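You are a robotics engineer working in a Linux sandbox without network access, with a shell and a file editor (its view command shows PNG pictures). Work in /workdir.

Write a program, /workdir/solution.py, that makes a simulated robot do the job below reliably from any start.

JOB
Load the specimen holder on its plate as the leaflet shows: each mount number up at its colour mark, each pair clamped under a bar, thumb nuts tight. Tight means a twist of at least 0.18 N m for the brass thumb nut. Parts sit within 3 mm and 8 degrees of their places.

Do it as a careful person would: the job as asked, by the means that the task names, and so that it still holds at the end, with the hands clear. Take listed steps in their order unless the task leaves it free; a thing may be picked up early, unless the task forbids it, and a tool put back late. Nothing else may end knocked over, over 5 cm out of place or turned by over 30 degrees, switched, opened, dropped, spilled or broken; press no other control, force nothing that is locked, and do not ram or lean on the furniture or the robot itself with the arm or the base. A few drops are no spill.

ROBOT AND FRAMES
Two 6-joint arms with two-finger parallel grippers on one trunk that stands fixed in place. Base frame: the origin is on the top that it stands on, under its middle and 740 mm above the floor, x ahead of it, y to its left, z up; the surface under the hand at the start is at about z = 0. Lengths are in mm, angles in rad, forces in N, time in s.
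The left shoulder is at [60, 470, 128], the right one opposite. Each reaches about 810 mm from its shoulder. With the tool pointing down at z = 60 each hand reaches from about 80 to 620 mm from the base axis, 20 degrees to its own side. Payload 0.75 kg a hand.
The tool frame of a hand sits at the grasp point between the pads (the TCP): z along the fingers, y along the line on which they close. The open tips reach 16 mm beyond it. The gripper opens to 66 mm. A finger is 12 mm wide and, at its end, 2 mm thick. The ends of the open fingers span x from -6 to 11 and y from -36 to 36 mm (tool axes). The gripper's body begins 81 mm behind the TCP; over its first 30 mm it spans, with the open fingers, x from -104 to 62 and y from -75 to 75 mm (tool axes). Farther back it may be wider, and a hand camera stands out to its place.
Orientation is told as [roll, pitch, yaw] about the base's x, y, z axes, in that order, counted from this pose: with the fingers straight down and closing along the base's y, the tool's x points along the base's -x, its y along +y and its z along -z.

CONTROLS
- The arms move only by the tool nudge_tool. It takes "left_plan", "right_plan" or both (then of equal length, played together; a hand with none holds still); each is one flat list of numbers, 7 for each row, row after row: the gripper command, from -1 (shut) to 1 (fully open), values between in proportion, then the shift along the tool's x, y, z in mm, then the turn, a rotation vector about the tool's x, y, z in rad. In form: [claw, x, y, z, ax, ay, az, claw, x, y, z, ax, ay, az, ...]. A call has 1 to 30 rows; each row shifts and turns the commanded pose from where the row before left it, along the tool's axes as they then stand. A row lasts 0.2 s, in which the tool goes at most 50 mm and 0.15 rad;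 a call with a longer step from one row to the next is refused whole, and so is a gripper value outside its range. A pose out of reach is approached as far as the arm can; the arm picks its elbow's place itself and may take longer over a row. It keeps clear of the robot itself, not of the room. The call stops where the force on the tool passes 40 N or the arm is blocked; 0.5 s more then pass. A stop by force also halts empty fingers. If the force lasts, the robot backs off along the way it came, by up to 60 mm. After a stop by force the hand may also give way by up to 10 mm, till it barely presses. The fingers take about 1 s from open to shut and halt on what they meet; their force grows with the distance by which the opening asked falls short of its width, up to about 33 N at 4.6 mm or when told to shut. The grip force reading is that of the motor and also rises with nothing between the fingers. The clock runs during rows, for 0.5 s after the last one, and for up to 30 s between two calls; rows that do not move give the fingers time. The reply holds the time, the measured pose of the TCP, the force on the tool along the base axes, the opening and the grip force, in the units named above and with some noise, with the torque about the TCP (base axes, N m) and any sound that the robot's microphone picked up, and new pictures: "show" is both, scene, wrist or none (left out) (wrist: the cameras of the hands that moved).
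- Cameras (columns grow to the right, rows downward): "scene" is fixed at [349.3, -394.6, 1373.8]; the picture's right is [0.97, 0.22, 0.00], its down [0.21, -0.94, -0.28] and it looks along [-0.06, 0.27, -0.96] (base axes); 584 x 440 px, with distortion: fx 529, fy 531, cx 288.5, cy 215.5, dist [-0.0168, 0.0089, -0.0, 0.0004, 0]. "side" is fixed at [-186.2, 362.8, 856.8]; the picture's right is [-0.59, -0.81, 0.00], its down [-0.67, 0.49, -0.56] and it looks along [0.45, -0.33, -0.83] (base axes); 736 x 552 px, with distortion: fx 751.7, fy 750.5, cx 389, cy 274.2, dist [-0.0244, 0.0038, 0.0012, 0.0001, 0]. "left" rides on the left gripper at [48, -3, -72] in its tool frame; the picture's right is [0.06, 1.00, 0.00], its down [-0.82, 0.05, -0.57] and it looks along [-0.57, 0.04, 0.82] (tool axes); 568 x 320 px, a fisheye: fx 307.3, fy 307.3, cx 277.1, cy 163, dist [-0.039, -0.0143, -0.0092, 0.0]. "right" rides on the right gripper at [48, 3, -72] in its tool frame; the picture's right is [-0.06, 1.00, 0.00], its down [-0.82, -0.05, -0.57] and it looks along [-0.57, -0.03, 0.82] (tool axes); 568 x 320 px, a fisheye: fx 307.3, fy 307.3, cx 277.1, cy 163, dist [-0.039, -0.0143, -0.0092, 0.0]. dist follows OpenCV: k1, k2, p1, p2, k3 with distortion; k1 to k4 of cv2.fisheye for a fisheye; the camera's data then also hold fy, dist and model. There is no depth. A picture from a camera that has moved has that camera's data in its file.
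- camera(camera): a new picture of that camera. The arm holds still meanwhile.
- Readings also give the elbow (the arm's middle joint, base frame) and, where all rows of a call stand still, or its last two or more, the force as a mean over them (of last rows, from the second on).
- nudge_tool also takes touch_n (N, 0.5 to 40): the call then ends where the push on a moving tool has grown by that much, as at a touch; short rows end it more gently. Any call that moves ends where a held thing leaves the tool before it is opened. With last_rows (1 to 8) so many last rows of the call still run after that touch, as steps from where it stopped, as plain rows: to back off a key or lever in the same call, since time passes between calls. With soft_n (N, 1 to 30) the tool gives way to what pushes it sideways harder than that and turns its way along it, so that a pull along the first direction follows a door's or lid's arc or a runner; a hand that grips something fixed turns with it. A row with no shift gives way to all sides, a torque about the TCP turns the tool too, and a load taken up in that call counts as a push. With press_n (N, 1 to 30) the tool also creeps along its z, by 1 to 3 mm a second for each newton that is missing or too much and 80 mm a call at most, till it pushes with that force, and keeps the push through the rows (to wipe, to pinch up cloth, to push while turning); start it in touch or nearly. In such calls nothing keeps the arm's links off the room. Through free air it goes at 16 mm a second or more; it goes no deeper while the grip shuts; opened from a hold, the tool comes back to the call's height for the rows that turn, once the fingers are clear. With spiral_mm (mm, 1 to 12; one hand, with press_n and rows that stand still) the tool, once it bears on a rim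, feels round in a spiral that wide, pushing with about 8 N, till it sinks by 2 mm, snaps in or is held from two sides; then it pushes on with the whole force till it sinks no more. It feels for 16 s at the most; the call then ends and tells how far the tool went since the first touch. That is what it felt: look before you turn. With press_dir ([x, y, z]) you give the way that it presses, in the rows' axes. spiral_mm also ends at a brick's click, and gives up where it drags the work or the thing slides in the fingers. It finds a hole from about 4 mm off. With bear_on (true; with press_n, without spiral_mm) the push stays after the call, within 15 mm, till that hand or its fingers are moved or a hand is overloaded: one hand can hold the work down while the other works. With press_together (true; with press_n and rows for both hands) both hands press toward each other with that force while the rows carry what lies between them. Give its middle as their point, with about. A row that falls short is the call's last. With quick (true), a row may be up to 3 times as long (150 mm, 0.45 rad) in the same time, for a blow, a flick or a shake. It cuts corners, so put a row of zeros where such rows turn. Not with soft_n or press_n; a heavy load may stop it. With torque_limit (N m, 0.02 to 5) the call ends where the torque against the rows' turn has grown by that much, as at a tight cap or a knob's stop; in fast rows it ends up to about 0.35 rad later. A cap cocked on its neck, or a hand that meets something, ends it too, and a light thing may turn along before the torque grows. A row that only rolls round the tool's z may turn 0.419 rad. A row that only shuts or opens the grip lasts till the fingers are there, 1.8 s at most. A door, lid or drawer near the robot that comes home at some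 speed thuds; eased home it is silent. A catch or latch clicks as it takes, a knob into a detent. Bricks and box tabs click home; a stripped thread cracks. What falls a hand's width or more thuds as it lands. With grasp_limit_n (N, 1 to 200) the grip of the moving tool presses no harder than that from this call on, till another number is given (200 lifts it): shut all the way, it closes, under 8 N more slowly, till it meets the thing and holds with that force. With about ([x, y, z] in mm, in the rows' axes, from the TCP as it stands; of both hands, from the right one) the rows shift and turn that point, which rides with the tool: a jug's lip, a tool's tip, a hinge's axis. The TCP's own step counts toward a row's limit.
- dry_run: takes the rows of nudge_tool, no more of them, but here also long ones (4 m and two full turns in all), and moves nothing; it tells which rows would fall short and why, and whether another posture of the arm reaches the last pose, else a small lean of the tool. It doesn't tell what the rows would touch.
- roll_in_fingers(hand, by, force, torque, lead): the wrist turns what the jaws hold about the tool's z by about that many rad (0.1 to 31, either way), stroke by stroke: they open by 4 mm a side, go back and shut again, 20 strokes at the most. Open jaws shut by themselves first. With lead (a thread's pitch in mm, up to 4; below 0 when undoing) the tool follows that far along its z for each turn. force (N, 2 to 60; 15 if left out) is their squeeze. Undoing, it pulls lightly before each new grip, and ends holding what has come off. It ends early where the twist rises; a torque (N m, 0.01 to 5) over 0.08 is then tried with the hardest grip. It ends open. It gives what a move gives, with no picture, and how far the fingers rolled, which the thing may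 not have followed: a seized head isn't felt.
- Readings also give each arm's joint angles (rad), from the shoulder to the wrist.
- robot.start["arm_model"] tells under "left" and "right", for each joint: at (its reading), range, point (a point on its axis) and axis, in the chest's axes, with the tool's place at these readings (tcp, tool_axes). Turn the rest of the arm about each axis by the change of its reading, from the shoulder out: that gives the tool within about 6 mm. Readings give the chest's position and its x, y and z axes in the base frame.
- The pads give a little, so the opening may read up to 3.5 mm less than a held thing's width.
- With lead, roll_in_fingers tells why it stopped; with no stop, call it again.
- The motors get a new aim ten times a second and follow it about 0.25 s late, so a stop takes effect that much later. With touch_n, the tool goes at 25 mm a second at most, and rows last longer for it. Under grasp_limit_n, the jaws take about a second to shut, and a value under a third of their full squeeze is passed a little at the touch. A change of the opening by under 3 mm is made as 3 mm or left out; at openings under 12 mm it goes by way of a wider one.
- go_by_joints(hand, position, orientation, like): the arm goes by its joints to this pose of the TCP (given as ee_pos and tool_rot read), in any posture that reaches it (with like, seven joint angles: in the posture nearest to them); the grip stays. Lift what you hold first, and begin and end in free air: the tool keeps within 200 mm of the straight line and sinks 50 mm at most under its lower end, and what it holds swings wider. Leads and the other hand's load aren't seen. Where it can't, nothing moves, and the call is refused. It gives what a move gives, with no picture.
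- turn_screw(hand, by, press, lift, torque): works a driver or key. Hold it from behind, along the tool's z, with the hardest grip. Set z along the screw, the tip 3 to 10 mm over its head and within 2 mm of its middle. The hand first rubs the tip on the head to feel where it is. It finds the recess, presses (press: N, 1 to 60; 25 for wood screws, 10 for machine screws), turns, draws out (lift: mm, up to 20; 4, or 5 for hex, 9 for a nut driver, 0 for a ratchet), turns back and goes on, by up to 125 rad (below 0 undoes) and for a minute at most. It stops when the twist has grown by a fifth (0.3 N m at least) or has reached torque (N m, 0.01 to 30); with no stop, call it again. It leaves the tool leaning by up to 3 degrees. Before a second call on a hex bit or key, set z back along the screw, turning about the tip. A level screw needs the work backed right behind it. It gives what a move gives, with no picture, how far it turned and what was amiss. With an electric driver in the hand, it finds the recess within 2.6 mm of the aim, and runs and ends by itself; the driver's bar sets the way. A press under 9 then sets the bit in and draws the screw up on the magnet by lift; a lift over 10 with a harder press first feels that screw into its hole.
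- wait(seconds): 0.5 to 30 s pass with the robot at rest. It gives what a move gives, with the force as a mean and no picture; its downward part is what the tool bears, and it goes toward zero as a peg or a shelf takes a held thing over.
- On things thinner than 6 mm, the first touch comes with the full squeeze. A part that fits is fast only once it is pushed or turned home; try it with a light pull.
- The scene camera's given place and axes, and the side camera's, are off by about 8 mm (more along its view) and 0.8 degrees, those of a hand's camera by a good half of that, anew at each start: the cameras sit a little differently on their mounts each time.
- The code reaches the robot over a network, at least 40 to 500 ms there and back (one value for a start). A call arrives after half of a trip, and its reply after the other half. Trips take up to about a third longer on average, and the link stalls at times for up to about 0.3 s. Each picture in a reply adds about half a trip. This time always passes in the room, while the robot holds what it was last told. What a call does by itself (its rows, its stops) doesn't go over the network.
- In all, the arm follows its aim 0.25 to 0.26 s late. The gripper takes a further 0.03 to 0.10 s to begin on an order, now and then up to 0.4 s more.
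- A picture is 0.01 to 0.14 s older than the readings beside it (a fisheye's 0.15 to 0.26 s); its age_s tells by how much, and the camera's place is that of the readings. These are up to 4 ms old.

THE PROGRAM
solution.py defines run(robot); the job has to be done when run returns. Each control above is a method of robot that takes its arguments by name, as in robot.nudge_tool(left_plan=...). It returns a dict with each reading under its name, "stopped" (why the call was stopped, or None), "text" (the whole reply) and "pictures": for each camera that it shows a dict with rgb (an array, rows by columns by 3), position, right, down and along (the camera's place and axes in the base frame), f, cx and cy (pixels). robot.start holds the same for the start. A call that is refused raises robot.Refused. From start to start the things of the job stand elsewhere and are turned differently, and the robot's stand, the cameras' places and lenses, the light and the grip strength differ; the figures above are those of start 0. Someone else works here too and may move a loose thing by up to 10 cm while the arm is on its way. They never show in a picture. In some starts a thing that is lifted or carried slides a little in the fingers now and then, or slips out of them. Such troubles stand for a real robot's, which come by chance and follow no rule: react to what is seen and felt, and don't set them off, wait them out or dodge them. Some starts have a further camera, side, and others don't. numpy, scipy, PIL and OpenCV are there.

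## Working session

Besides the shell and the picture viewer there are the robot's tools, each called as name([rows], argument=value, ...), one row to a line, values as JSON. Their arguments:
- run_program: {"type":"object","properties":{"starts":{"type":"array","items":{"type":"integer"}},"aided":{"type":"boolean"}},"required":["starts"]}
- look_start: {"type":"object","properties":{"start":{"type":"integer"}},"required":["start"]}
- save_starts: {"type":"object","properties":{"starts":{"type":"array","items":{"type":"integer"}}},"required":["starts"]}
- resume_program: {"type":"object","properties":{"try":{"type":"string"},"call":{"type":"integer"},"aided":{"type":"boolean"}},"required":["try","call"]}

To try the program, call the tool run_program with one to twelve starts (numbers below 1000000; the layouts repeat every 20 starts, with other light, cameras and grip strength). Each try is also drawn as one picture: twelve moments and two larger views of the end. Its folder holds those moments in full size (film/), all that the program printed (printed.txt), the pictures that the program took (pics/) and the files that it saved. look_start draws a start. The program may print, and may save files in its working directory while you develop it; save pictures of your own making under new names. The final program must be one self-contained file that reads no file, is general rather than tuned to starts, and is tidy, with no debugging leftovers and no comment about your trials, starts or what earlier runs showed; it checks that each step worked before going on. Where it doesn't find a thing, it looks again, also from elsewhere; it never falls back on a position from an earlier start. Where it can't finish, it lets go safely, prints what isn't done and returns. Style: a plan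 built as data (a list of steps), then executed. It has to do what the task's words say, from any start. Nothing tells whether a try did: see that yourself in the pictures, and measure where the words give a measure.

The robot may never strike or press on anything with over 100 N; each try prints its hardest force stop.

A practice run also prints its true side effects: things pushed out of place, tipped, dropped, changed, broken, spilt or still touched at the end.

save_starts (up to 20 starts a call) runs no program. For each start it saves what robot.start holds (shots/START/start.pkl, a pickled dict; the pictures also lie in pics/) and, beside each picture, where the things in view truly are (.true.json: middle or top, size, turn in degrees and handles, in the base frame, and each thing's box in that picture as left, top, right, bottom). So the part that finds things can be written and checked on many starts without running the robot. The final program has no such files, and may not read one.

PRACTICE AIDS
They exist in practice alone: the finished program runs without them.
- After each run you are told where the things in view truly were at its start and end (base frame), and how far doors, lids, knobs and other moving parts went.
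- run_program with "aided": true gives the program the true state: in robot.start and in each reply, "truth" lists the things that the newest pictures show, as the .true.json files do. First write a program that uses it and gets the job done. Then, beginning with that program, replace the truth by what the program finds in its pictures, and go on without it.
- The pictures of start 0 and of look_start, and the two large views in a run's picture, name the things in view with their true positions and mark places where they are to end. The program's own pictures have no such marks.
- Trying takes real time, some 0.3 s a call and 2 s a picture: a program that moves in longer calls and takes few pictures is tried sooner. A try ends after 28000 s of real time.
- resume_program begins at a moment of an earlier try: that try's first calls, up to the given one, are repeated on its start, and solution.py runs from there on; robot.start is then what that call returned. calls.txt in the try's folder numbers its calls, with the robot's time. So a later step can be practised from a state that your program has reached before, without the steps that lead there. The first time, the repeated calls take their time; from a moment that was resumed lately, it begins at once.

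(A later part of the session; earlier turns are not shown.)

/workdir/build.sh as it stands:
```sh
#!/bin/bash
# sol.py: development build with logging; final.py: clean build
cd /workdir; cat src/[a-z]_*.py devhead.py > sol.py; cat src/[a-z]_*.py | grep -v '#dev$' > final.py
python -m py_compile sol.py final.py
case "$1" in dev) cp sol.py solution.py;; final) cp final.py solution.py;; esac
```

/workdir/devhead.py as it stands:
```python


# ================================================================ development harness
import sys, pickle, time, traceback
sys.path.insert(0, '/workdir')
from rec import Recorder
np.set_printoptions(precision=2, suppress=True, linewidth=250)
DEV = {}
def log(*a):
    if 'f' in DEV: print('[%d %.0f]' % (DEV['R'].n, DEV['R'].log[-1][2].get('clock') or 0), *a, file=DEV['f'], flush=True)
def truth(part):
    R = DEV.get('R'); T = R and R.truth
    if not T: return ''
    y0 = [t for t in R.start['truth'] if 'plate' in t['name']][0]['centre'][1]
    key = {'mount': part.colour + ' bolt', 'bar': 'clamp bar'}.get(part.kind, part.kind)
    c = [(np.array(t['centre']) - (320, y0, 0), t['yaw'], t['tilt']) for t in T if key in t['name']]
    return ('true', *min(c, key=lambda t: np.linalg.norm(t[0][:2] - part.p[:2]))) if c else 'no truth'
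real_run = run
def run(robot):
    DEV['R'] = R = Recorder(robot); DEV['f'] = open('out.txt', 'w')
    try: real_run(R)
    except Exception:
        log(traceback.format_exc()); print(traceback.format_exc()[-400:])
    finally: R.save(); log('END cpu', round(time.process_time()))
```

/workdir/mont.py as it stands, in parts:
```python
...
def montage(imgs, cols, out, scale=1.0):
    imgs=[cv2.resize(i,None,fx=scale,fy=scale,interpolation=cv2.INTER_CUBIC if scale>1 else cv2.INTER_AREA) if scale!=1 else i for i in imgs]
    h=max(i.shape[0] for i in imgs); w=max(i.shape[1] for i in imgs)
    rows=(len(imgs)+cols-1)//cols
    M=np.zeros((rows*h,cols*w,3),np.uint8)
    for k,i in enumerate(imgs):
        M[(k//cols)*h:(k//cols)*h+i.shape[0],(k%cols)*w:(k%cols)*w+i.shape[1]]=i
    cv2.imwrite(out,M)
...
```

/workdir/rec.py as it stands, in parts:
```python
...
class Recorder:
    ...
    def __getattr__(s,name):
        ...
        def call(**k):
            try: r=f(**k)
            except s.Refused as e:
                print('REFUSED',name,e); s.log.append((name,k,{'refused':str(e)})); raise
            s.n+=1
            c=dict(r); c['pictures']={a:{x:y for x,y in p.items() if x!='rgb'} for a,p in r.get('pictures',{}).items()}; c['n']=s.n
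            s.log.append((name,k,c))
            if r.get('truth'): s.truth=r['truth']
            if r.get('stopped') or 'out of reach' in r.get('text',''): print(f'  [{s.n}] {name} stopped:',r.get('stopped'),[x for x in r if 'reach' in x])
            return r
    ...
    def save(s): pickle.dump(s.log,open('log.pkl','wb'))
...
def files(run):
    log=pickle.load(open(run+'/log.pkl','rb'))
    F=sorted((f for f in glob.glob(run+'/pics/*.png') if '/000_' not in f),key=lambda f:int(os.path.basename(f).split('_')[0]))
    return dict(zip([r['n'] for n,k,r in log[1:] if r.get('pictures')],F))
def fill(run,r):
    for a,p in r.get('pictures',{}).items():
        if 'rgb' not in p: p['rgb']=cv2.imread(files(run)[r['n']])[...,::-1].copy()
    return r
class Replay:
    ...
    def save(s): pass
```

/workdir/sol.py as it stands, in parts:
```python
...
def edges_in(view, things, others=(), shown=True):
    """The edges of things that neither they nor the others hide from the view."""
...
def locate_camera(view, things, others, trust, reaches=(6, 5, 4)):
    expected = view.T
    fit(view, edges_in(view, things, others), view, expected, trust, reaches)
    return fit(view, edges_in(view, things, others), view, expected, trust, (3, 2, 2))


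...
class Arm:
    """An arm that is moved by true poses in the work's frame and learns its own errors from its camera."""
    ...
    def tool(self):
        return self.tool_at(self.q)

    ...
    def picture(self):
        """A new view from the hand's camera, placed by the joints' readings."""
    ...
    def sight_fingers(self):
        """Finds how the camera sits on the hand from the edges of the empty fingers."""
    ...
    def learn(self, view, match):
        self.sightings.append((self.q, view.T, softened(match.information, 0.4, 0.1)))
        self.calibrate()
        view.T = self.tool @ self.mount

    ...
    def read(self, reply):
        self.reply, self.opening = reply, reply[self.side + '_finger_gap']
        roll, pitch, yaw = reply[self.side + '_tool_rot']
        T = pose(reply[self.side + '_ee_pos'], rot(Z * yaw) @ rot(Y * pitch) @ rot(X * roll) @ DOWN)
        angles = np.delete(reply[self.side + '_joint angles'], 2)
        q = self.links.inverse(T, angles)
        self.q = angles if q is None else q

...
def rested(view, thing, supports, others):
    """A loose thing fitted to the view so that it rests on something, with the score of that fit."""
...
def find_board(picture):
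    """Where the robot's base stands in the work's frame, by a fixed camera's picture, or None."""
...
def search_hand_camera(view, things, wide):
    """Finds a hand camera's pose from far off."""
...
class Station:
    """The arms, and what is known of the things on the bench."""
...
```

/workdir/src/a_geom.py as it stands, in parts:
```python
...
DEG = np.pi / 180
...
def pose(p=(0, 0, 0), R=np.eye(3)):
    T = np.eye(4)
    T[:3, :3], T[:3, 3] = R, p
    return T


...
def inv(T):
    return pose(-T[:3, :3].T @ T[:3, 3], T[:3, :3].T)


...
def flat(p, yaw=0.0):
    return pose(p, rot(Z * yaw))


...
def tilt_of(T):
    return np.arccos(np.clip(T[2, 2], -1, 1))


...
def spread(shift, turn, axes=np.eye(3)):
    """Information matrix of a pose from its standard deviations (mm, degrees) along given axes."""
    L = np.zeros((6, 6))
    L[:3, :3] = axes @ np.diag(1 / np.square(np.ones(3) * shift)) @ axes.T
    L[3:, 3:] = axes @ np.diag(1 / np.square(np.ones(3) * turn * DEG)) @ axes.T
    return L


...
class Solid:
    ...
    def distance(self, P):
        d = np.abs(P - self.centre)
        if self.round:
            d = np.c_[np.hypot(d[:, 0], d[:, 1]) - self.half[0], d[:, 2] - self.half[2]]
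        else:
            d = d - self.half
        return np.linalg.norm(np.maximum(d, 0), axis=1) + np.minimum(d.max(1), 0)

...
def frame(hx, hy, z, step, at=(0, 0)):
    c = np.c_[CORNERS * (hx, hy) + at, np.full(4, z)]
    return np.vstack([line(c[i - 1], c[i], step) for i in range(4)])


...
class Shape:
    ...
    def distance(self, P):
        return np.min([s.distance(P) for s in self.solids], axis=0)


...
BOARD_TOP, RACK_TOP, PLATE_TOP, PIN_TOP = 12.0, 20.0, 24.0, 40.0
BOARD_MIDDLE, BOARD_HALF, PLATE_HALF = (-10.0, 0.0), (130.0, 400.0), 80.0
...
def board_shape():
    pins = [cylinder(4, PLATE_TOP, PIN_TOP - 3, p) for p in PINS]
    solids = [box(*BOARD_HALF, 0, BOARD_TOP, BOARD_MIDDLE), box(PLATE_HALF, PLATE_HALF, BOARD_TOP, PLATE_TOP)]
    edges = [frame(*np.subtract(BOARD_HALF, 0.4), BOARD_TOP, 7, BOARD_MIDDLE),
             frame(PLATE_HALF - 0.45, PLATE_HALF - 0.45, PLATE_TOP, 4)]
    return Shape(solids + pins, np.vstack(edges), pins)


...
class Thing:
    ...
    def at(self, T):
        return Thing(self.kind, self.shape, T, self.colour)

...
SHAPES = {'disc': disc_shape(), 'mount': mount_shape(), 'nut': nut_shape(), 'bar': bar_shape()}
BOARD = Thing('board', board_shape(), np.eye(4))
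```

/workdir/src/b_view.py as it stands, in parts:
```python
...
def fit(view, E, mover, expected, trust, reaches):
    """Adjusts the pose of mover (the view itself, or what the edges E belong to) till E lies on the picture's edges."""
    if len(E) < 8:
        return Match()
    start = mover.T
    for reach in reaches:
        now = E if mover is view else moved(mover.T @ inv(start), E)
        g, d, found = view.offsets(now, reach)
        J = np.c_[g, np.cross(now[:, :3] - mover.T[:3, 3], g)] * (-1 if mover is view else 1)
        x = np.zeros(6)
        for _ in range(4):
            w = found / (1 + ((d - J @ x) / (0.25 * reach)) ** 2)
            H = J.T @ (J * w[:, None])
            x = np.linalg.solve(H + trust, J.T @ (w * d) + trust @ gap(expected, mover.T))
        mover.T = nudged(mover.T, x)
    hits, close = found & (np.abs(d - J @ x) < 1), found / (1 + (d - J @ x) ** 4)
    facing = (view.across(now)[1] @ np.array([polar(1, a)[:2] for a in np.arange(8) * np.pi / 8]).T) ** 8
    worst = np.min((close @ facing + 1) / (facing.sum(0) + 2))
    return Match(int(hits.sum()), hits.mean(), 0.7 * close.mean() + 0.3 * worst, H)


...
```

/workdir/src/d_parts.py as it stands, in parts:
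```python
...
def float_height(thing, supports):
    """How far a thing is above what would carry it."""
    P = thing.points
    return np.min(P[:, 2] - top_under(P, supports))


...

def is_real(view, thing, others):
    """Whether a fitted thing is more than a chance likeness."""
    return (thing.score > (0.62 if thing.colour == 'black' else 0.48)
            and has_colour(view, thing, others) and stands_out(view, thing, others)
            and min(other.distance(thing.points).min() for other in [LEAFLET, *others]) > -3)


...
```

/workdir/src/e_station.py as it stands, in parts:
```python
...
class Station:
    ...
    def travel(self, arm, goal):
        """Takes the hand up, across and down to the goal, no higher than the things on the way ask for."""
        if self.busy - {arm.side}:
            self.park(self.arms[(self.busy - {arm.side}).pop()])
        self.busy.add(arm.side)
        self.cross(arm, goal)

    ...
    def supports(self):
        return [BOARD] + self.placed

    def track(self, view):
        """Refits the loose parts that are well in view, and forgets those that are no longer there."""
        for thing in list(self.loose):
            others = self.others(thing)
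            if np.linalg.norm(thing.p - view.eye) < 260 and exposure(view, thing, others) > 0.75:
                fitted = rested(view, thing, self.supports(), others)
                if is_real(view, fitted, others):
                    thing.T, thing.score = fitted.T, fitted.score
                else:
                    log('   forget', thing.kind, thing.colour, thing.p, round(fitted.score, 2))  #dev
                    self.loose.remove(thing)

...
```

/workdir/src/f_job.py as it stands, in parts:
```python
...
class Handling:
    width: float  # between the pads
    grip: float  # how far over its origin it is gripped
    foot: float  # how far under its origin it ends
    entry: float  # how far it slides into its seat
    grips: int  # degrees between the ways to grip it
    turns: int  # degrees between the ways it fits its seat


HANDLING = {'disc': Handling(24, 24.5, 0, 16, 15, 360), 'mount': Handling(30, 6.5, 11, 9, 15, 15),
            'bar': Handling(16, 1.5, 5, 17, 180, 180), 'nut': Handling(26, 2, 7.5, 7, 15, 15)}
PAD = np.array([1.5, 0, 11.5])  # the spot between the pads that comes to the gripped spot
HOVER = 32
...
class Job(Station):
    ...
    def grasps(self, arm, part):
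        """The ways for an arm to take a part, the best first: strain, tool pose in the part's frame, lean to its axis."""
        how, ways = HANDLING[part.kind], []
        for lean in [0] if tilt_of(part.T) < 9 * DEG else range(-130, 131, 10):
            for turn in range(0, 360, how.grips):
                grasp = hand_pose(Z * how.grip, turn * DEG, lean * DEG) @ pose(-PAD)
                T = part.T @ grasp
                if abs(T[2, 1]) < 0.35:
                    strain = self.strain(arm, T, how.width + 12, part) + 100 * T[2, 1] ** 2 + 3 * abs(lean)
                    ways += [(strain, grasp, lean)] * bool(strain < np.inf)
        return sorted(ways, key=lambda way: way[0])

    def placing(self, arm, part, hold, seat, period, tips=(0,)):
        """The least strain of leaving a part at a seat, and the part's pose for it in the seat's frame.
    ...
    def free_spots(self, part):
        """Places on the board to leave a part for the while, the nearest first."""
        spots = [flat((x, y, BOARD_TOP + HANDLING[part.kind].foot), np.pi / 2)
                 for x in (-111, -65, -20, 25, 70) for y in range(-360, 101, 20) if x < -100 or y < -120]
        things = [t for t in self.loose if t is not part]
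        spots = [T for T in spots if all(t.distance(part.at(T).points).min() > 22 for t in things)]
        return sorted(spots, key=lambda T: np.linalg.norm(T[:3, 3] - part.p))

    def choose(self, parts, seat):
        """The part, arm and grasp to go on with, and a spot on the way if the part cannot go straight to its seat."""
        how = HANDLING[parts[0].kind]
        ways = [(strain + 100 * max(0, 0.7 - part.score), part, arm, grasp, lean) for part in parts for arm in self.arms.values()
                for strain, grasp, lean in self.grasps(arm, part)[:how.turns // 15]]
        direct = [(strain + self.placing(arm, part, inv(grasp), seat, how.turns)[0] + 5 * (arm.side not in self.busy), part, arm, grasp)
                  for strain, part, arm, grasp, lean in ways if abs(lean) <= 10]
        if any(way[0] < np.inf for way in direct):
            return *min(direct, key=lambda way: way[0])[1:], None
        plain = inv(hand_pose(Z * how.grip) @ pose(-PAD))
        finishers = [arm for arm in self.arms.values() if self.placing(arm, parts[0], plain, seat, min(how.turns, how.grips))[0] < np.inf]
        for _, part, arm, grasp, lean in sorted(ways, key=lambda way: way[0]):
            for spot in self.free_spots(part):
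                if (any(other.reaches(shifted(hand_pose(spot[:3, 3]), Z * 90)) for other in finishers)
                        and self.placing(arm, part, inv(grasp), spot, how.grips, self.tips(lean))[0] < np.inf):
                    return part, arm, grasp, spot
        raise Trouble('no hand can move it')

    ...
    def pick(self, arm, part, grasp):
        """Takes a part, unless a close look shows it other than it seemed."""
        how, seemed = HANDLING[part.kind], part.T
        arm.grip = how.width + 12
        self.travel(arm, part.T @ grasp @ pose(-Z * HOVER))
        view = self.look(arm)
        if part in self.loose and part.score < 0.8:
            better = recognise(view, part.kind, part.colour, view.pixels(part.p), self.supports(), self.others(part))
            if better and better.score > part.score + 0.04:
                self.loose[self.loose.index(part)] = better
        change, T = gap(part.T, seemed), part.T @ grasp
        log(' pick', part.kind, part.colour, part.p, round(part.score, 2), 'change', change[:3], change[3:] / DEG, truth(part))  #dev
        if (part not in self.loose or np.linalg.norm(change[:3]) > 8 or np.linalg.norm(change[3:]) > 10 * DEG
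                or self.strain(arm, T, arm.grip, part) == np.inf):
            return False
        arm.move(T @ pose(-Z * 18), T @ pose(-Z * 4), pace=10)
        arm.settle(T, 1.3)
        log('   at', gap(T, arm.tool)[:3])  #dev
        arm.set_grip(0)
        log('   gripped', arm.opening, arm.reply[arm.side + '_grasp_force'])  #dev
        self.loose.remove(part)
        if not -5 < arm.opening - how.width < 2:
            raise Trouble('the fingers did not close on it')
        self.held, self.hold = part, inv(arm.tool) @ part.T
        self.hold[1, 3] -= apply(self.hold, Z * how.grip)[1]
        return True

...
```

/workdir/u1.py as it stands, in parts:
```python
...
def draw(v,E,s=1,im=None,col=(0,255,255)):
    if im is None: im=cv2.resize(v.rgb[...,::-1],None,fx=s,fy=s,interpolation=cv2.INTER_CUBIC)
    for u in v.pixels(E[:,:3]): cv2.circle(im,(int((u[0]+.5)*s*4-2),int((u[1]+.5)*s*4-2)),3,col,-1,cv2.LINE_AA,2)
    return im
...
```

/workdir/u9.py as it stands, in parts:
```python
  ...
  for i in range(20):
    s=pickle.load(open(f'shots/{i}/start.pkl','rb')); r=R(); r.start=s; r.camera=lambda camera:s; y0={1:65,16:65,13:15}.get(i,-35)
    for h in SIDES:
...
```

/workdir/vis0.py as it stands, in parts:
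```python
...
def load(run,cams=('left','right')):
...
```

View /workdir/v/m.png

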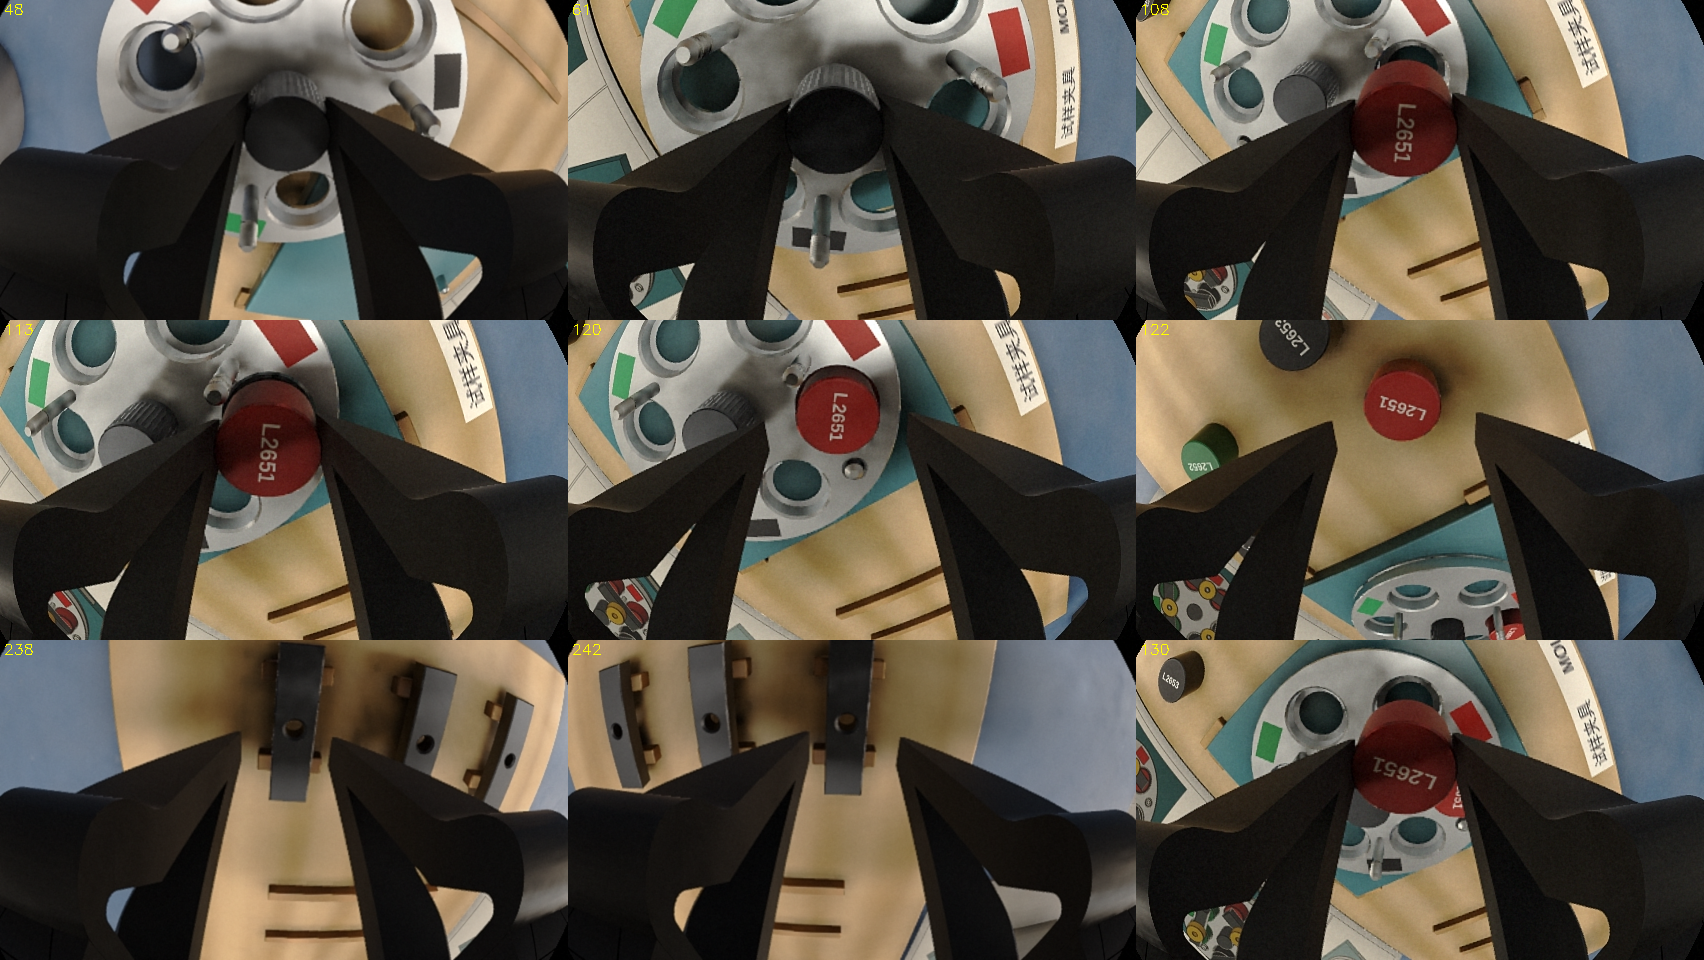

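```bash
cd /workdir && python - <<'E'
s=open('devhead.py').read()
s=s.replace("    y0 = [t for t in R.start['truth'] if 'plate' in t['name']][0]['centre'][1]\n","    y0 = {1: 65, 16: 65, 13: 15}.get(int(os.getcwd().split('start')[-1].split('_')[0]) % 20, -35)\n").replace("import sys,","import os, sys,")
s=s.replace("DEV['R'].log[-1][2].get('clock') or 0","next((l[2]['clock'] for l in DEV['R'].log[::-1] if l[2].get('clock')), 0)")
s=s.replace("real_run = run\n",'''np.set_printoptions(legacy='1.25')
real_look = Station.look
def dev_look(self, arm):
    view = real_look(self, arm)
    if 'f' in DEV:
        copy = lambda ts: [(t.kind, t.colour, t.T.copy(), t.score) for t in ts if t]
        DEV.setdefault('looks', {})[DEV['R'].n] = dict(side=arm.side, T=view.T, tool=arm.tool, q=arm.q, opening=arm.opening, wood=view.wood,
            loose=copy(self.loose), placed=copy(self.placed), held=copy([self.held]), sighted=arm.sightings[-1][1] if arm.sightings else None)
    return view
Station.look = dev_look
real_run = run
''').replace("finally: R.save();","finally: R.save(); pickle.dump(DEV.get('looks'), open('looks.pkl', 'wb'));")
open('devhead.py','w').write(s)
E
./build.sh dev; cat > u16.py <<'E'
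from u1 import *
from rec import fill
run='runs/008_start0'; log=pickle.load(open(run+'/log.pkl','rb'))
class R: start=log[0][2]
h='right'; a=Arm(R,h); a.base=a.rough_base=find_board(R.start['pictures']['scene']); ims=[]; i=0
for (n,k,r),nx in zip(log[1:],log[2:]+[('',{},{})]):
    if h+'_ee_pos' in r: a.read(r)
    if k.get('camera')==h:
        fill(run,r); R.camera=lambda camera:r
        if nx[1].get('camera')==h: a.sight_fingers(); continue
        if r['n'] in range(56,100): continue
        v=a.picture(); T0=v.T; oth=[Thing('disc',SHAPES['disc'],pose(Z*24))] if r['n']>100 else []
        m=search_hand_camera(v,[BOARD],i==0) if i<3 else locate_camera(v,[BOARD],oth,spread(2.5,.6),(7,5,4)); i+=1
        if r['n'] in(30,32,130,148):
            im=draw(v,edges_in(v,[BOARD],oth),1.7); T1=v.T; v.T=T0; draw(v,edges_in(v,[BOARD],oth),1.7,im,(255,0,255)); v.T=T1; ims.append(im)
        if m.share>.6 and m.hits>40: a.learn(v,m)
        if r['n']>150: break
montage(ims,2,'v/m.png')
E
python u16.py
```

```text
(no output)
```

View /workdir/v/m.png

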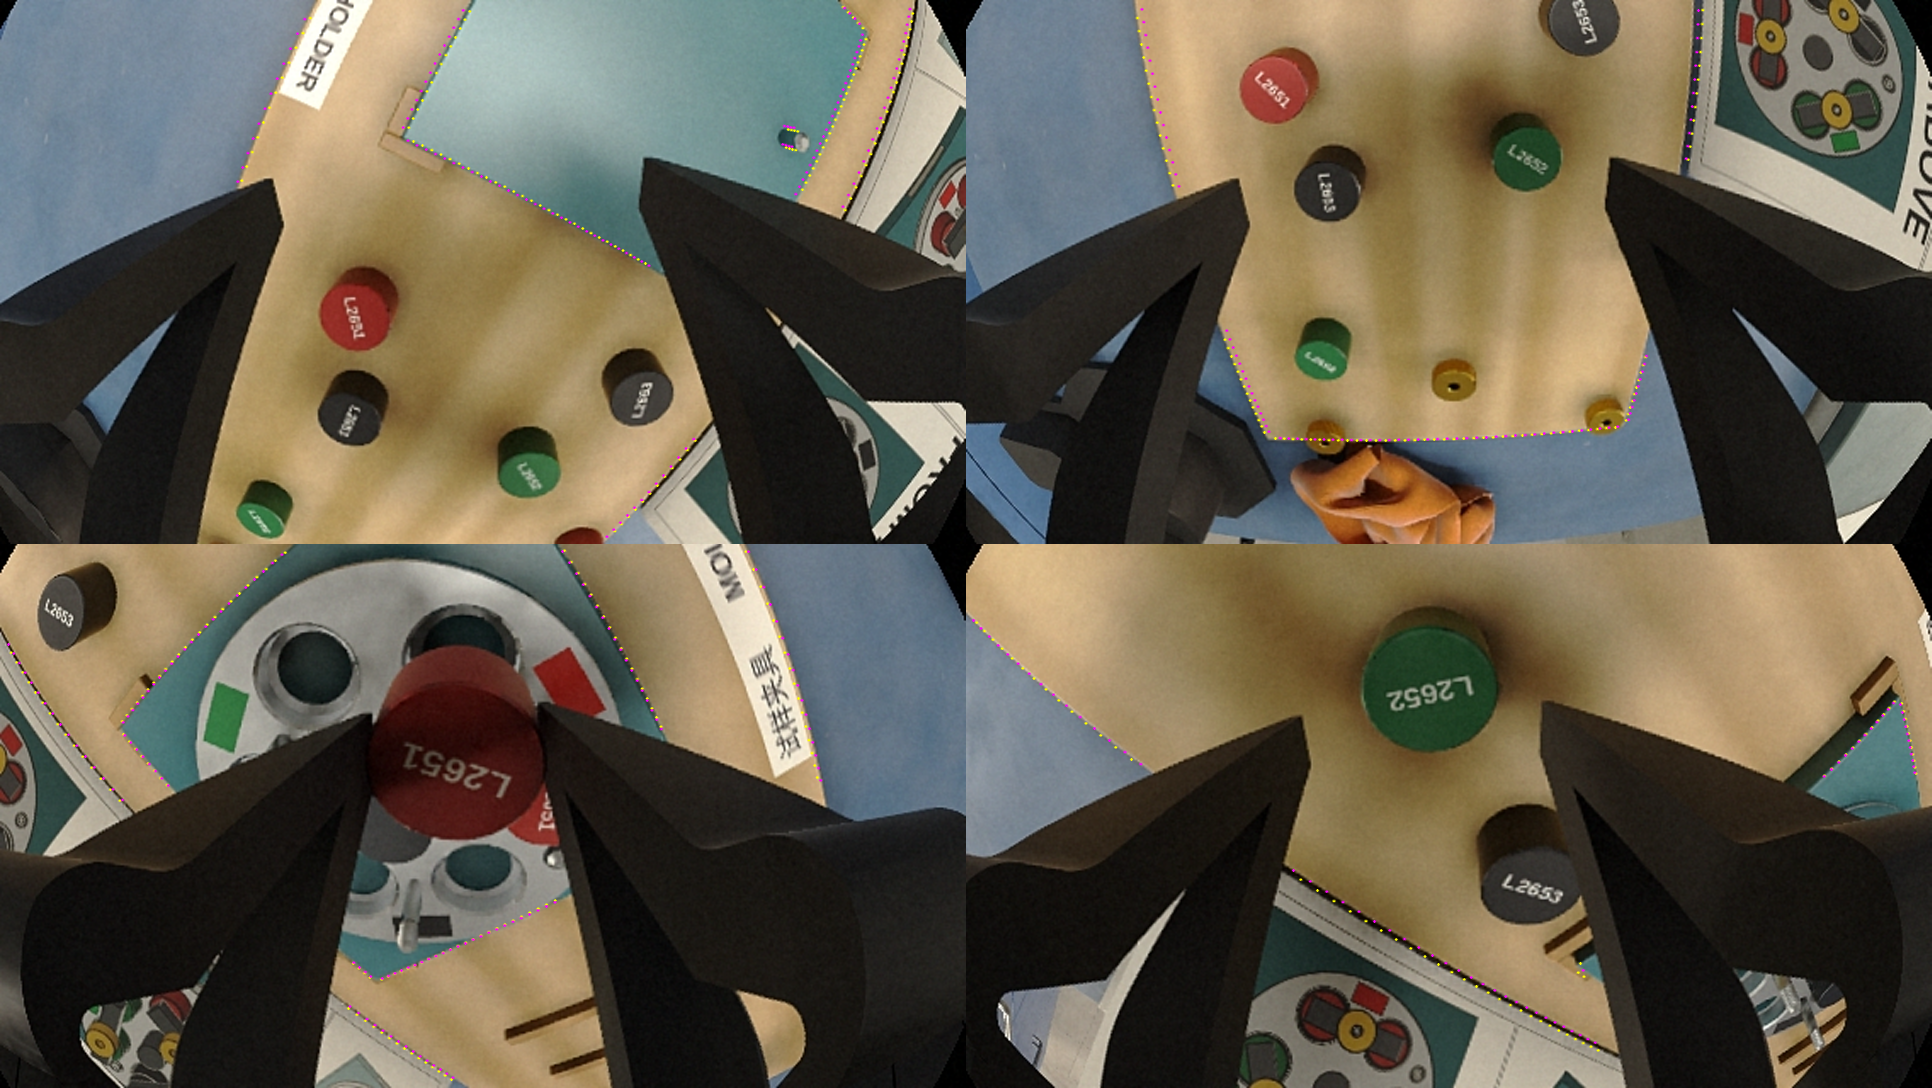

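```bash
cd /workdir && python - <<'E'
s=open('src/a_geom.py').read()
s=s.replace('''    edges = [frame(*np.subtract(BOARD_HALF, 0.4), BOARD_TOP, 7, BOARD_MIDDLE),
             frame(PLATE_HALF - 0.45, PLATE_HALF - 0.45, PLATE_TOP, 4)]
''','''    rim = frame(*np.subtract(BOARD_HALF, 0.4), BOARD_TOP, 7, BOARD_MIDDLE)
    by_leaflet = (rim[:, 0] > 0) & (np.abs(rim[:, 1]) < 220)  # too like the leaflet's own edge
    edges = [rim[~by_leaflet], frame(PLATE_HALF - 0.45, PLATE_HALF - 0.45, PLATE_TOP, 4)]
''')
open('src/a_geom.py','w').write(s)
E
./build.sh dev; cat > u16.py <<'E'
from u12 import *
from rec import fill
run='runs/008_start0'; log=pickle.load(open(run+'/log.pkl','rb'))
class R: start=log[0][2]
h='left'; a=Arm(R,h); a.base=a.rough_base=find_board(R.start['pictures']['scene']); ims=[]; i=0
for (n,k,r),nx in zip(log[1:],log[2:]+[('',{},{})]):
    if h+'_ee_pos' in r: a.read(r)
    if k.get('camera')==h:
        fill(run,r); R.camera=lambda camera:r
        if nx[1].get('camera')==h: a.sight_fingers(); continue
        if r['n'] in range(44,100): continue
        v=a.picture(); T0=v.T
        m=search_hand_camera(v,[BOARD],i==0) if i<3 else locate_camera(v,[BOARD],[],spread(2.5,.6),(7,5,4)); i+=1
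        if m.share>.6 and m.hits>40: a.learn(v,m)
        if r['n'] in(238,242):
            v.T=a.tool@a.mount; t=rested(v,Thing('bar',SHAPES['bar'],flat((-55 if r['n']==238 else 55,335,25),np.pi/2),'black'),[BOARD],[]); print(t.p,t.score)
            ims.append(draw(v,edges_in(v,[t]),4)[:700,900:1400])
montage(ims,2,'v/m.png')
for i in range(20):
    s=pickle.load(open(f'shots/{i}/start.pkl','rb')); print([np.round(find_board(s['pictures'][c])[:2,3]).tolist() for c in('scene','side')],end='')
E
python u16.py
```

```text
[-55.44 335.12  25.08] 0.6256032850129711
[ 54.37 334.76  25.01] 0.6020335109041708
[[-308.0, 35.0], [-325.0, 27.0]][[-322.0, -59.0], [-314.0, -66.0]][[-322.0, 31.0], [-316.0, 32.0]][[-315.0, 44.0], [-282.0, 8.0]][[-329.0, 39.0], [-299.0, 30.0]][[-306.0, 58.0], [-311.0, 28.0]][[-325.0, 41.0], [-322.0, 36.0]][[-307.0, 47.0], [-330.0, 34.0]][[-320.0, 10.0], [-331.0, 30.0]][[-320.0, 23.0], [-310.0, 33.0]][[-329.0, 18.0], [-320.0, 34.0]][[-323.0, 34.0], [-318.0, 37.0]][[-313.0, 24.0], [-322.0, 20.0]][[-322.0, -15.0], [-325.0, -4.0]][[-301.0, 26.0], [-327.0, 33.0]][[-316.0, 24.0], [-327.0, 27.0]][[-317.0, -68.0], [-322.0, -69.0]][[-319.0, 47.0], [-310.0, 14.0]][[-338.0, 31.0], [-321.0, 36.0]][[-318.0, 28.0], [-315.0, 39.0]]
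```

View /workdir/v/m.png

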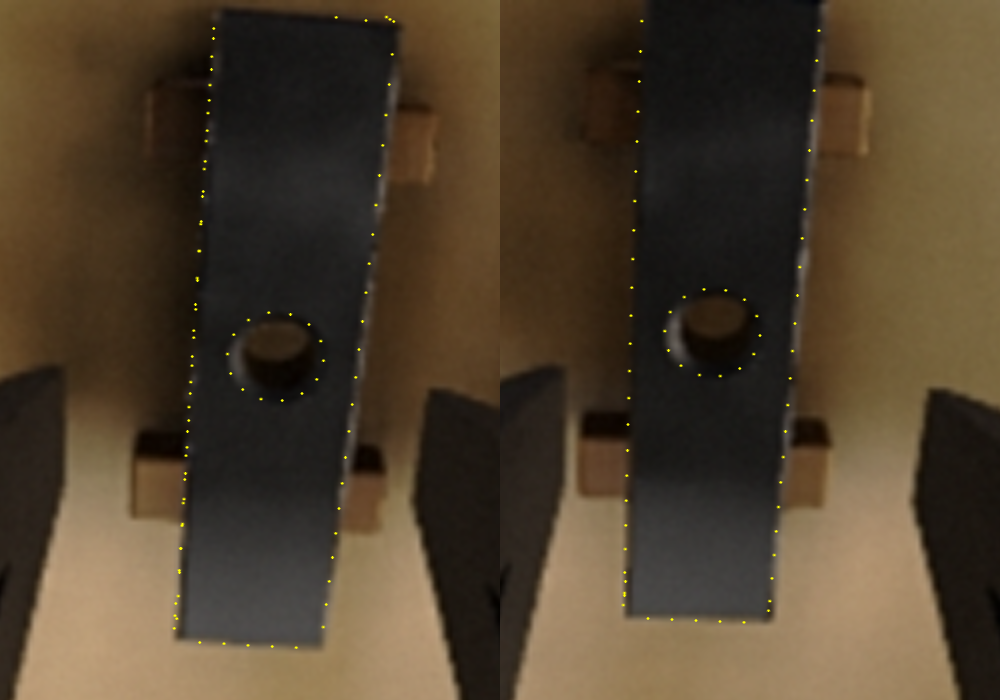

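```bash
cd /workdir && python - <<'E'
s=open('src/b_view.py').read()
s=s.replace('''    hits, close = found & (np.abs(d - J @ x) < 1), found / (1 + (d - J @ x) ** 4)
''','''    misses = np.abs(d - J @ x) / np.maximum(1, 0.6 * np.linalg.norm(g, axis=1))
    hits, close = found & (misses < 1), found / (1 + misses ** 4)
''')
open('src/b_view.py','w').write(s)
s=open('src/d_parts.py').read()
s=s.replace('''def is_real(view, thing, others):''','''def is_real(view, thing, others, leniency=0.0):''').replace("(thing.score > (0.62 if thing.colour == 'black' else 0.48)","(thing.score + leniency > (0.66 if thing.colour == 'black' else 0.54)")
open('src/d_parts.py','w').write(s)
s=open('src/e_station.py').read()
s=s.replace("is_real(view, fitted, others)","is_real(view, fitted, others, 0.08)")
open('src/e_station.py','w').write(s)
s=open('src/f_job.py').read()
s=s.replace("for lean in [0] if tilt_of(part.T) < 9 * DEG else range(-130, 131, 10):","for lean in how.leans if tilt_of(part.T) < 9 * DEG else range(-130, 131, 10):")
s=s.replace('''    turns: int  # degrees between the ways it fits its seat
''','''    turns: int  # degrees between the ways it fits its seat
    leans: tuple = (0, -12, 12, -20, 20)  # of the fingers against its axis, as it goes in
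''').replace("Handling(26, 2, 7.5, 7, 15, 15)","Handling(26, 2, 7.5, 7, 15, 15, (0,))")
a=s.index("        ways = [(strain + 100"); b=s.index("        plain = ")
s=s[:a]+'''        ways = []
        for part, arm in itertools.product(parts, self.arms.values()):
            grasps = self.grasps(arm, part)
            if how.turns == how.grips == 15:  # round: its turn in the hand does not matter at the seat
                grasps = {lean: (strain, grasp, lean) for strain, grasp, lean in reversed(grasps)}.values()
            extra = 100 * max(0, 0.7 - part.score) + 5 * (arm.side not in self.busy)
            ways += [(strain + extra, part, arm, grasp, lean) for strain, grasp, lean in grasps]
        ways.sort(key=lambda way: way[0])
        best, direct = np.inf, None
        for strain, part, arm, grasp, lean in ways:
            if strain < best and abs(lean) <= max(how.leans):
                strain += self.placing(arm, part, inv(grasp), seat, how.turns)[0]
                if strain < best:
                    best, direct = strain, (part, arm, grasp, None)
        if direct:
            return direct
'''+s[b:]
s=s.replace("in sorted(ways, key=lambda way: way[0]):\n            for spot","in ways:\n            for spot")
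s=s.replace('''        spots = [T for T in spots if all(t.distance(part.at(T).points).min() > 22 for t in things)]''','''        spots = [T for T in spots if float_height(part.at(T), self.supports()) > -1
                 and all(t.distance(part.at(T).points).min() > 22 for t in things)]''')
s=s.replace("range(-360, 101, 20)","range(-360, 81, 20)")
s=s.replace("self.travel(arm, part.T @ grasp @ pose(-Z * HOVER))","self.travel(arm, part.T @ grasp @ pose((10, 0, -HOVER)))")
open('src/f_job.py','w').write(s)
E
./build.sh dev
```

```text
(no output)
```

run_program(starts=[0,1], aided=true)

```text
start 0: the program ran to its end; ended at 43 s after 20 calls; force stops 0; side effects: none; picture: runs/009_start0/film.png
truly, at the start (base frame, mm): six-place holder disc middle [320.0, 160.0, 41.0], turned -90.0 degrees; red bolt section mount middle [254.0, -186.0, 23.0], turned -54.0 degrees; red bolt section mount middle [424.0, -277.0, 23.0], turned 18.0 degrees; mount clamp bar middle [265.0, 300.0, 25.0], turned -90.0 degrees; green bolt section mount middle [357.0, -225.0, 23.0], turned -34.0 degrees; green bolt section mount middle [248.0, -335.0, 23.0], turned -45.0 degrees; mount clamp bar middle [320.0, 300.0, 25.0], turned -90.0 degrees; black bolt section mount middle [380.0, -165.0, 23.0], turned 109.0 degrees; black bolt section mount middle [270.0, -235.0, 23.0], turned -90.0 degrees; mount clamp bar middle [375.0, 300.0, 25.0], turned -90.0 degrees; brass thumb nut middle [231.0, -418.0, 20.0], turned -14.0 degrees; brass thumb nut middle [320.0, -365.0, 20.0], turned -90.0 degrees; brass thumb nut middle [419.0, -410.0, 20.0], turned -91.0 degrees; loading plate middle [320.0, -35.0, 26.0], turned -90.0 degrees; specimen holder work board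 middle [310.0, -35.0, 10.0], turned -90.0 degrees; specimen holder leaflet middle [545.0, -35.0, 133.0], turned -90.0 degrees
truly, at the end (base frame, mm): six-place holder disc middle [320.0, 160.0, 41.0], turned -90.0 degrees; red bolt section mount middle [254.0, -186.0, 23.0], turned -54.0 degrees; red bolt section mount middle [424.0, -277.0, 23.0], turned 18.0 degrees; mount clamp bar middle [265.0, 300.0, 25.0], turned -90.0 degrees; green bolt section mount middle [357.0, -225.0, 23.0], turned -34.0 degrees; green bolt section mount middle [248.0, -335.0, 23.0], turned -45.0 degrees; mount clamp bar middle [320.0, 300.0, 25.0], turned -90.0 degrees; black bolt section mount middle [380.0, -165.0, 23.0], turned 109.0 degrees; black bolt section mount middle [270.0, -235.0, 23.0], turned -90.0 degrees; mount clamp bar middle [375.0, 300.0, 25.0], turned -90.0 degrees; brass thumb nut middle [231.0, -418.0, 20.0], turned -14.0 degrees; brass thumb nut middle [320.0, -365.0, 20.0], turned -90.0 degrees; brass thumb nut middle [419.0, -410.0, 20.0], turned -91.0 degrees; specimen holder work board middle [310.0, -35.0, 10.0], turned -90.0 degrees; loading plate middle [320.0, -35.0, 26.0], turned -90.0 degrees; specimen holder leaflet middle [545.0, -35.0, 133.0], turned -90.0 degrees
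 line 1490, in run
    try: real_run(R)
         ~~~~~~~~^^^
  File "solution.py", line 1459, in run
    Job(robot).run()
    ~~~~~~~~~~~~~~^^
  File "solution.py", line 1441, in run
    self.get_bearings()
    ~~~~~~~~~~~~~~~~~^^
  File "solution.py", line 1140, in get_bearings
    raise Trouble(f'the {side} hand cannot get its bearings')
<run_path>.Trouble: the left hand cannot get its bearings

start 1: the program ran to its end; ended at 1164 s after 467 calls; force stops 0; side effects: none; picture: runs/009_start1/film.png
truly, at the start (base frame, mm): six-place holder disc middle [320.0, 260.0, 41.0], turned -90.0 degrees; red bolt section mount middle [301.0, -57.0, 23.0], turned -46.0 degrees; red bolt section mount middle [363.0, -214.0, 23.0], turned 38.0 degrees; mount clamp bar middle [265.0, 400.0, 25.0], turned -90.0 degrees; green bolt section mount middle [360.0, -135.0, 23.0], turned -90.0 degrees; green bolt section mount middle [251.0, -192.0, 23.0], turned 7.0 degrees; mount clamp bar middle [320.0, 400.0, 25.0], turned -90.0 degrees; black bolt section mount middle [366.0, -86.0, 23.0], turned -108.0 degrees; black bolt section mount middle [270.0, -135.0, 23.0], turned -90.0 degrees; mount clamp bar middle [375.0, 400.0, 25.0], turned -90.0 degrees; brass thumb nut middle [260.0, -265.0, 20.0], turned -90.0 degrees; brass thumb nut middle [337.0, -284.0, 20.0], turned -55.0 degrees; brass thumb nut middle [426.0, -271.0, 20.0], turned 126.0 degrees; orange cloth middle [279.0, -432.0, 22.0], its own corners [[346.0, -405.0, 17.0], [326.0, -517.0, 22.0], [333.0, -461.0, 52.0], [242.0, -346.0, 1.0]], 22% lying open
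truly, at the end (base frame, mm): six-place holder disc middle [320.0, 64.0, 45.0], turned -90.0 degrees; red bolt section mount middle [281.0, 86.0, 38.0], turned -45.0 degrees; red bolt section mount middle [281.0, 41.0, 38.0], turned 52.0 degrees; mount clamp bar middle [281.0, 64.0, 54.0], turned -91.0 degrees; green bolt section mount middle [320.0, 19.0, 38.0], turned 44.0 degrees; green bolt section mount middle [359.0, 42.0, 38.0], turned 11.0 degrees; mount clamp bar middle [339.0, 30.0, 54.0], turned -151.0 degrees; black bolt section mount middle [359.0, 87.0, 38.0], turned -110.0 degrees; black bolt section mount middle [320.0, 110.0, 38.0], turned -28.0 degrees; mount clamp bar middle [340.0, 98.0, 54.0], turned -90.0 degrees; brass thumb nut middle [199.0, 65.0, 20.0], turned 156.0 degrees; brass thumb nut middle [340.0, 98.0, 69.0], turned 174.0 degrees; brass thumb nut middle [340.0, 30.0, 66.0], turned -117.0 degrees; orange cloth middle [279.0, -432.0, 22.0], its own corners [[346.0, -405.0, 17.0], [326.0, -517.0, 22.0], [333.0, -461.0, 52.0], [242.0, -346.0, 1.0]], 22% lying open; specimen holder work board middle [311.0, 64.0, 10.0], turned -90.0 degrees; loading plate middle [320.0, 64.0, 26.0], turned -90.0 degrees
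green mount 2 into its pocket: the hand has no room at its seat
black mount 1 into its pocket: the hand has no room at its seat
black mount 1 into its pocket: the hand has no room at its seat
  [386] roll_in_fingers stopped: the grip shut on nothing []
  [425] roll_in_fingers stopped: the grip shut on nothing []
  [461] roll_in_fingers stopped: the twist at the wrist rose to the torque asked for []
```

```bash
cd /workdir && head -12 runs/009_start0/out.txt | cut -c1-150; grep -E "STEP|choose|TROUBLE|placed|set down|pick " runs/009_start1/out.txt | cut -c1-170 | head -80
```

```text
[4 8]   look left 226 0.88 [-10.74   4.87   3.44] [-0.45  2.93 -0.24]
[7 14]   look left 212 0.93 [2.51 1.61 1.11] [0.13 0.36 0.02]
[10 24]   look left 89 0.88 [-2.58  1.29  0.25] [-0.45 -0.16 -0.2 ]
[12 27]   look left 74 1.0 [-1.88  1.46 -0.68] [-0.23  0.34  0.11]
[14 30]   look left 62 1.0 [-3.99  0.19 -2.19] [-0.09  0.35  0.02]
[16 32]   look left 52 1.0 [-3.82  0.44 -3.31] [-0.16  0.73  0.12]
[18 39]   look left 75 1.0 [-7.05 -0.86 -8.1 ] [ 0.24 -0.82  0.12]
[20 43]   look left 180 0.95 [-0.43 -1.58 -0.85] [ 0.18 -0.3   0.23]
[20 43] Traceback (most recent call last):
  File "solution.py", line 1490, in run
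    try: real_run(R)
         ~~~~~~~~^^^
[40 110] STEP disc onto the pins
[40 110] choose left [ -0.5  195.51  20.48] 0 None
[43 118]  pick disc steel [ -0.5  195.51  20.48] 0.83 change [0. 0. 0.] [0. 0. 0.] ('true', array([  0., 195.,  41.]), -90.0, 0)
[63 145]  placed disc onto the pins 345 0.95 [0.05 0.23 0.44] [-0.36  0.12 -0.27] ('true', array([ 0.,  0., 45.]), -90.0, 0)
[63 145] STEP red mount 1 into its pocket
[63 145] choose left [ -19.18 -122.15   23.02] 0 None
[65 148]  pick mount red [ -19.25 -121.7    22.94] 0.94 change [-0.07  0.45 -0.08] [0.   0.   0.72] ('true', array([ -19., -122.,   23.]), -46.0, 0)
[81 172]  placed red mount 1 into its pocket 41 0.85 [-0.15  0.17 -0.44] [ 1.17  0.65 -0.01] ('true', array([-40.,  23.,  38.]), -47.0, 0)
[81 172] STEP red mount 2 into its pocket
[81 172] choose right [  42.74 -278.85   23.02] 0 None
[84 181]  pick mount red [  43.38 -278.55   22.97] 0.93 change [ 0.64  0.3  -0.05] [-0.    0.   -0.04] ('true', array([  43., -279.,   23.]), 38.0, 0)
[118 227]  placed red mount 2 into its pocket 45 0.91 [-0.25 -0.32  0.28] [0.42 0.5  1.32] ('true', array([-40., -23.,  38.]), 53.0, 0)
[118 227] STEP green mount 1 into its pocket
[118 227] choose right [  39.83 -200.11   22.92] 0 None
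[120 231]  pick mount green [  40.47 -199.53   23.02] 0.88 change [0.64 0.58 0.1 ] [ 0.   -0.   -0.15] ('true', array([  40., -200.,   23.]), -90.0, 0)
[158 288]  placed green mount 1 into its pocket 36 0.89 [1.58 0.72 0.75] [ 0.31  0.63 -1.17] ('true', array([  0., -44.,  38.]), 46.0, 0)
[158 288] STEP green mount 2 into its pocket
[158 288] choose right [ -69.05 -256.66   22.97] 0 None
[161 297]  pick mount green [ -68.57 -255.9    22.95] 0.91 change [ 0.48  0.76 -0.02] [-0.    0.   -2.68] ('true', array([ -69., -257.,   23.]), 8.0, 0)
[164 302] TROUBLE the hand has no room at its seat
[171 320] choose right [ -70.29 -256.67   23.  ] 0 None
[174 330]  pick mount green [ -69.29 -255.95   22.95] 0.91 change [ 1.    0.71 -0.05] [ 0. -0. -4.] ('true', array([ -70., -257.,   23.]), 7.0, 0)
[191 355]  placed green mount 2 into its pocket 31 0.84 [-1.12 -1.04  0.54] [0.68 0.24 0.13] ('true', array([ 38., -23.,  38.]), 11.0, 0)
[191 355] STEP black mount 1 into its pocket
[191 355] choose left [  46.91 -149.61   22.93] 0 None
[194 367]  pick mount black [  45.8  -150.58   22.93] 0.95 change [-1.1  -0.97  0.  ] [ 0.    0.   -0.02] ('true', array([  46., -151.,   23.]), -108.0, 0)
[200 375] TROUBLE the hand has no room at its seat
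[202 379] choose left [ -50.78 -199.82   22.93] 0 None
[204 381]  pick mount black [ -50.17 -199.71   22.93] 0.93 change [0.6  0.12 0.  ] [ 0.   -0.    0.03] ('true', array([ -50., -200.,   23.]), -90.0, 0)
[207 386] TROUBLE the hand has no room at its seat
[209 390] choose left [  46.92 -150.33   22.9 ] 0 None
[211 392]  pick mount black [  45.96 -150.42   22.95] 0.93 change [-0.96 -0.1   0.05] [ 0.    0.   -0.05] ('true', array([  46., -151.,   23.]), -108.0, 0)
[230 419]  placed black mount 1 into its pocket 34 0.83 [-0.18 -0.37  0.31] [1.61 0.66 0.04] ('true', array([39., 22., 38.]), -109.0, 0)
[230 419] STEP black mount 2 into its pocket
[230 419] choose left [ -50.13 -199.55   22.88] 0 None
[232 424]  pick mount black [ -49.77 -199.27   22.91] 0.94 change [0.35 0.28 0.03] [ 0.   -0.    0.25] ('true', array([ -49., -200.,   23.]), -90.0, 0)
[260 463]  placed black mount 2 into its pocket 38 0.79 [-0.47 -0.61 -0.31] [ 0.14  1.28 -0.02] ('true', array([ 0., 44., 38.]), -31.0, 0)
[260 463] STEP bar over the red pair
[260 463] choose left [-55.4  335.69  25.09] 0 None
[262 469]  pick bar black [-54.35 335.13  24.92] 0.86 change [ 1.06 -0.56 -0.17] [-0.   -0.01 -0.15] ('true', array([-55., 335.,  25.]), -90.0, 0)
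[293 510]  placed bar over the red pair 70 0.81 [ 0.69 -1.2  -1.27] [0.56 1.74 0.04] ('true', array([-39.,  -1.,  54.]), -90.0, 0)
[293 510] STEP bar over the green pair
[293 510] choose left [ -0.4  335.61  25.05] 0 None
[295 514]  pick bar black [  0.65 334.67  24.89] 0.85 change [ 1.05 -0.94 -0.16] [ 0.   -0.01 -0.53] ('true', array([  0., 335.,  25.]), -90.0, 0)
[327 557]  placed bar over the green pair 65 0.81 [-0.78 -1.06 -1.18] [ 1.2  -0.12  0.01] ('true', array([ 19., -35.,  54.]), -150.0, 0)
[327 557] STEP bar over the black pair
[327 557] choose left [ 55.74 335.22  24.96] 0 None
[329 562]  pick bar black [ 55.36 335.2   24.89] 0.8 change [-0.38 -0.02 -0.07] [ 0.   -0.   -0.25] ('true', array([ 55., 335.,  25.]), -90.0, 0)
[349 590]  placed bar over the black pair 74 0.8 [ 0.98 -1.01 -1.03] [-1.59  1.5   0.07] ('true', array([20., 32., 54.]), -30.0, 0)
[349 590] STEP nut tight on the red pair
[349 590] choose right [ -60.29 -330.28   19.5 ] 0 [-111.  -140.    19.5]
[352 598]  pick nut brass [ -59.25 -329.8    19.61] 0.79 change [1.04 0.49 0.11] [-0.   -0.   -0.05] ('true', array([ -60., -330.,   20.]), -90.0, 0)
[359 611]  set down [-0.33 -1.04 -1.18]
[362 615] choose left [-110.44 -138.39   19.6 ] 0 None
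[365 625]  pick nut brass [-111.25 -138.64   19.42] 0.83 change [-0.81 -0.25 -0.18] [ 0.   0.  -0.9] ('true', array([-111., -139.,   20.]), -75.0, 0)
[389 683]  placed nut tight on the red pair 19 0.27 [-0.06  1.52  0.2 ] [ 0.25 -0.49 -0.01] ('true', array([-121.,    1.,   20.]), 156.0, 0)
[389 683] STEP nut tight on the green pair
[389 683] choose right [ 105.9  -335.72   19.47] 0 [-111.  -140.    19.5]
[392 692]  pick nut brass [ 106.8  -336.21   19.49] 0.89 change [ 0.9  -0.49  0.02] [-0.    0.    0.44] ('true', array([ 106., -336.,   20.]), 126.0, 0)
[399 705]  set down [-0.23 -0.32 -2.24]
[402 709] choose left [-110.6  -139.24   19.55] 0 None
[405 719]  pick nut brass [-111.26 -139.75   19.42] 0.79 change [-0.66 -0.51 -0.13] [ 0.   -0.   -1.63] ('true', array([-111., -140.,   20.]), 169.0, 0)
[428 981]  placed nut tight on the green pair 66 0.86 [ 0.36 -2.03 -1.5 ] [0.69 0.1  0.08] ('true', array([ 21., -36.,  66.]), -117.0, 0)
[428 981] STEP nut tight on the black pair
[428 981] choose right [  17.63 -348.96   19.45] 0 [-111.  -140.    19.5]
[431 992]  pick nut brass [  18.02 -350.12   19.61] 0.87 change [ 0.39 -1.16  0.16] [-0.   -0.   -0.04] ('true', array([  18., -350.,   20.]), -55.0, 0)
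[438 1005]  set down [-0.02  0.24 -0.86]
[441 1010] choose left [-111.21 -139.95   19.57] 0 None
[444 1020]  pick nut brass [-111.63 -140.38   19.42] 0.79 change [-0.42 -0.44 -0.14] [ 0.   -0.    0.57] ('true', array([-111., -141.,   20.]), -25.0, 0)
[464 1154]  placed nut tight on the black pair 68 0.88 [-1.47  1.38  1.53] [ 0.66 -0.83 -0.2 ] ('true', array([20., 33., 69.]), 174.0, 0)
```

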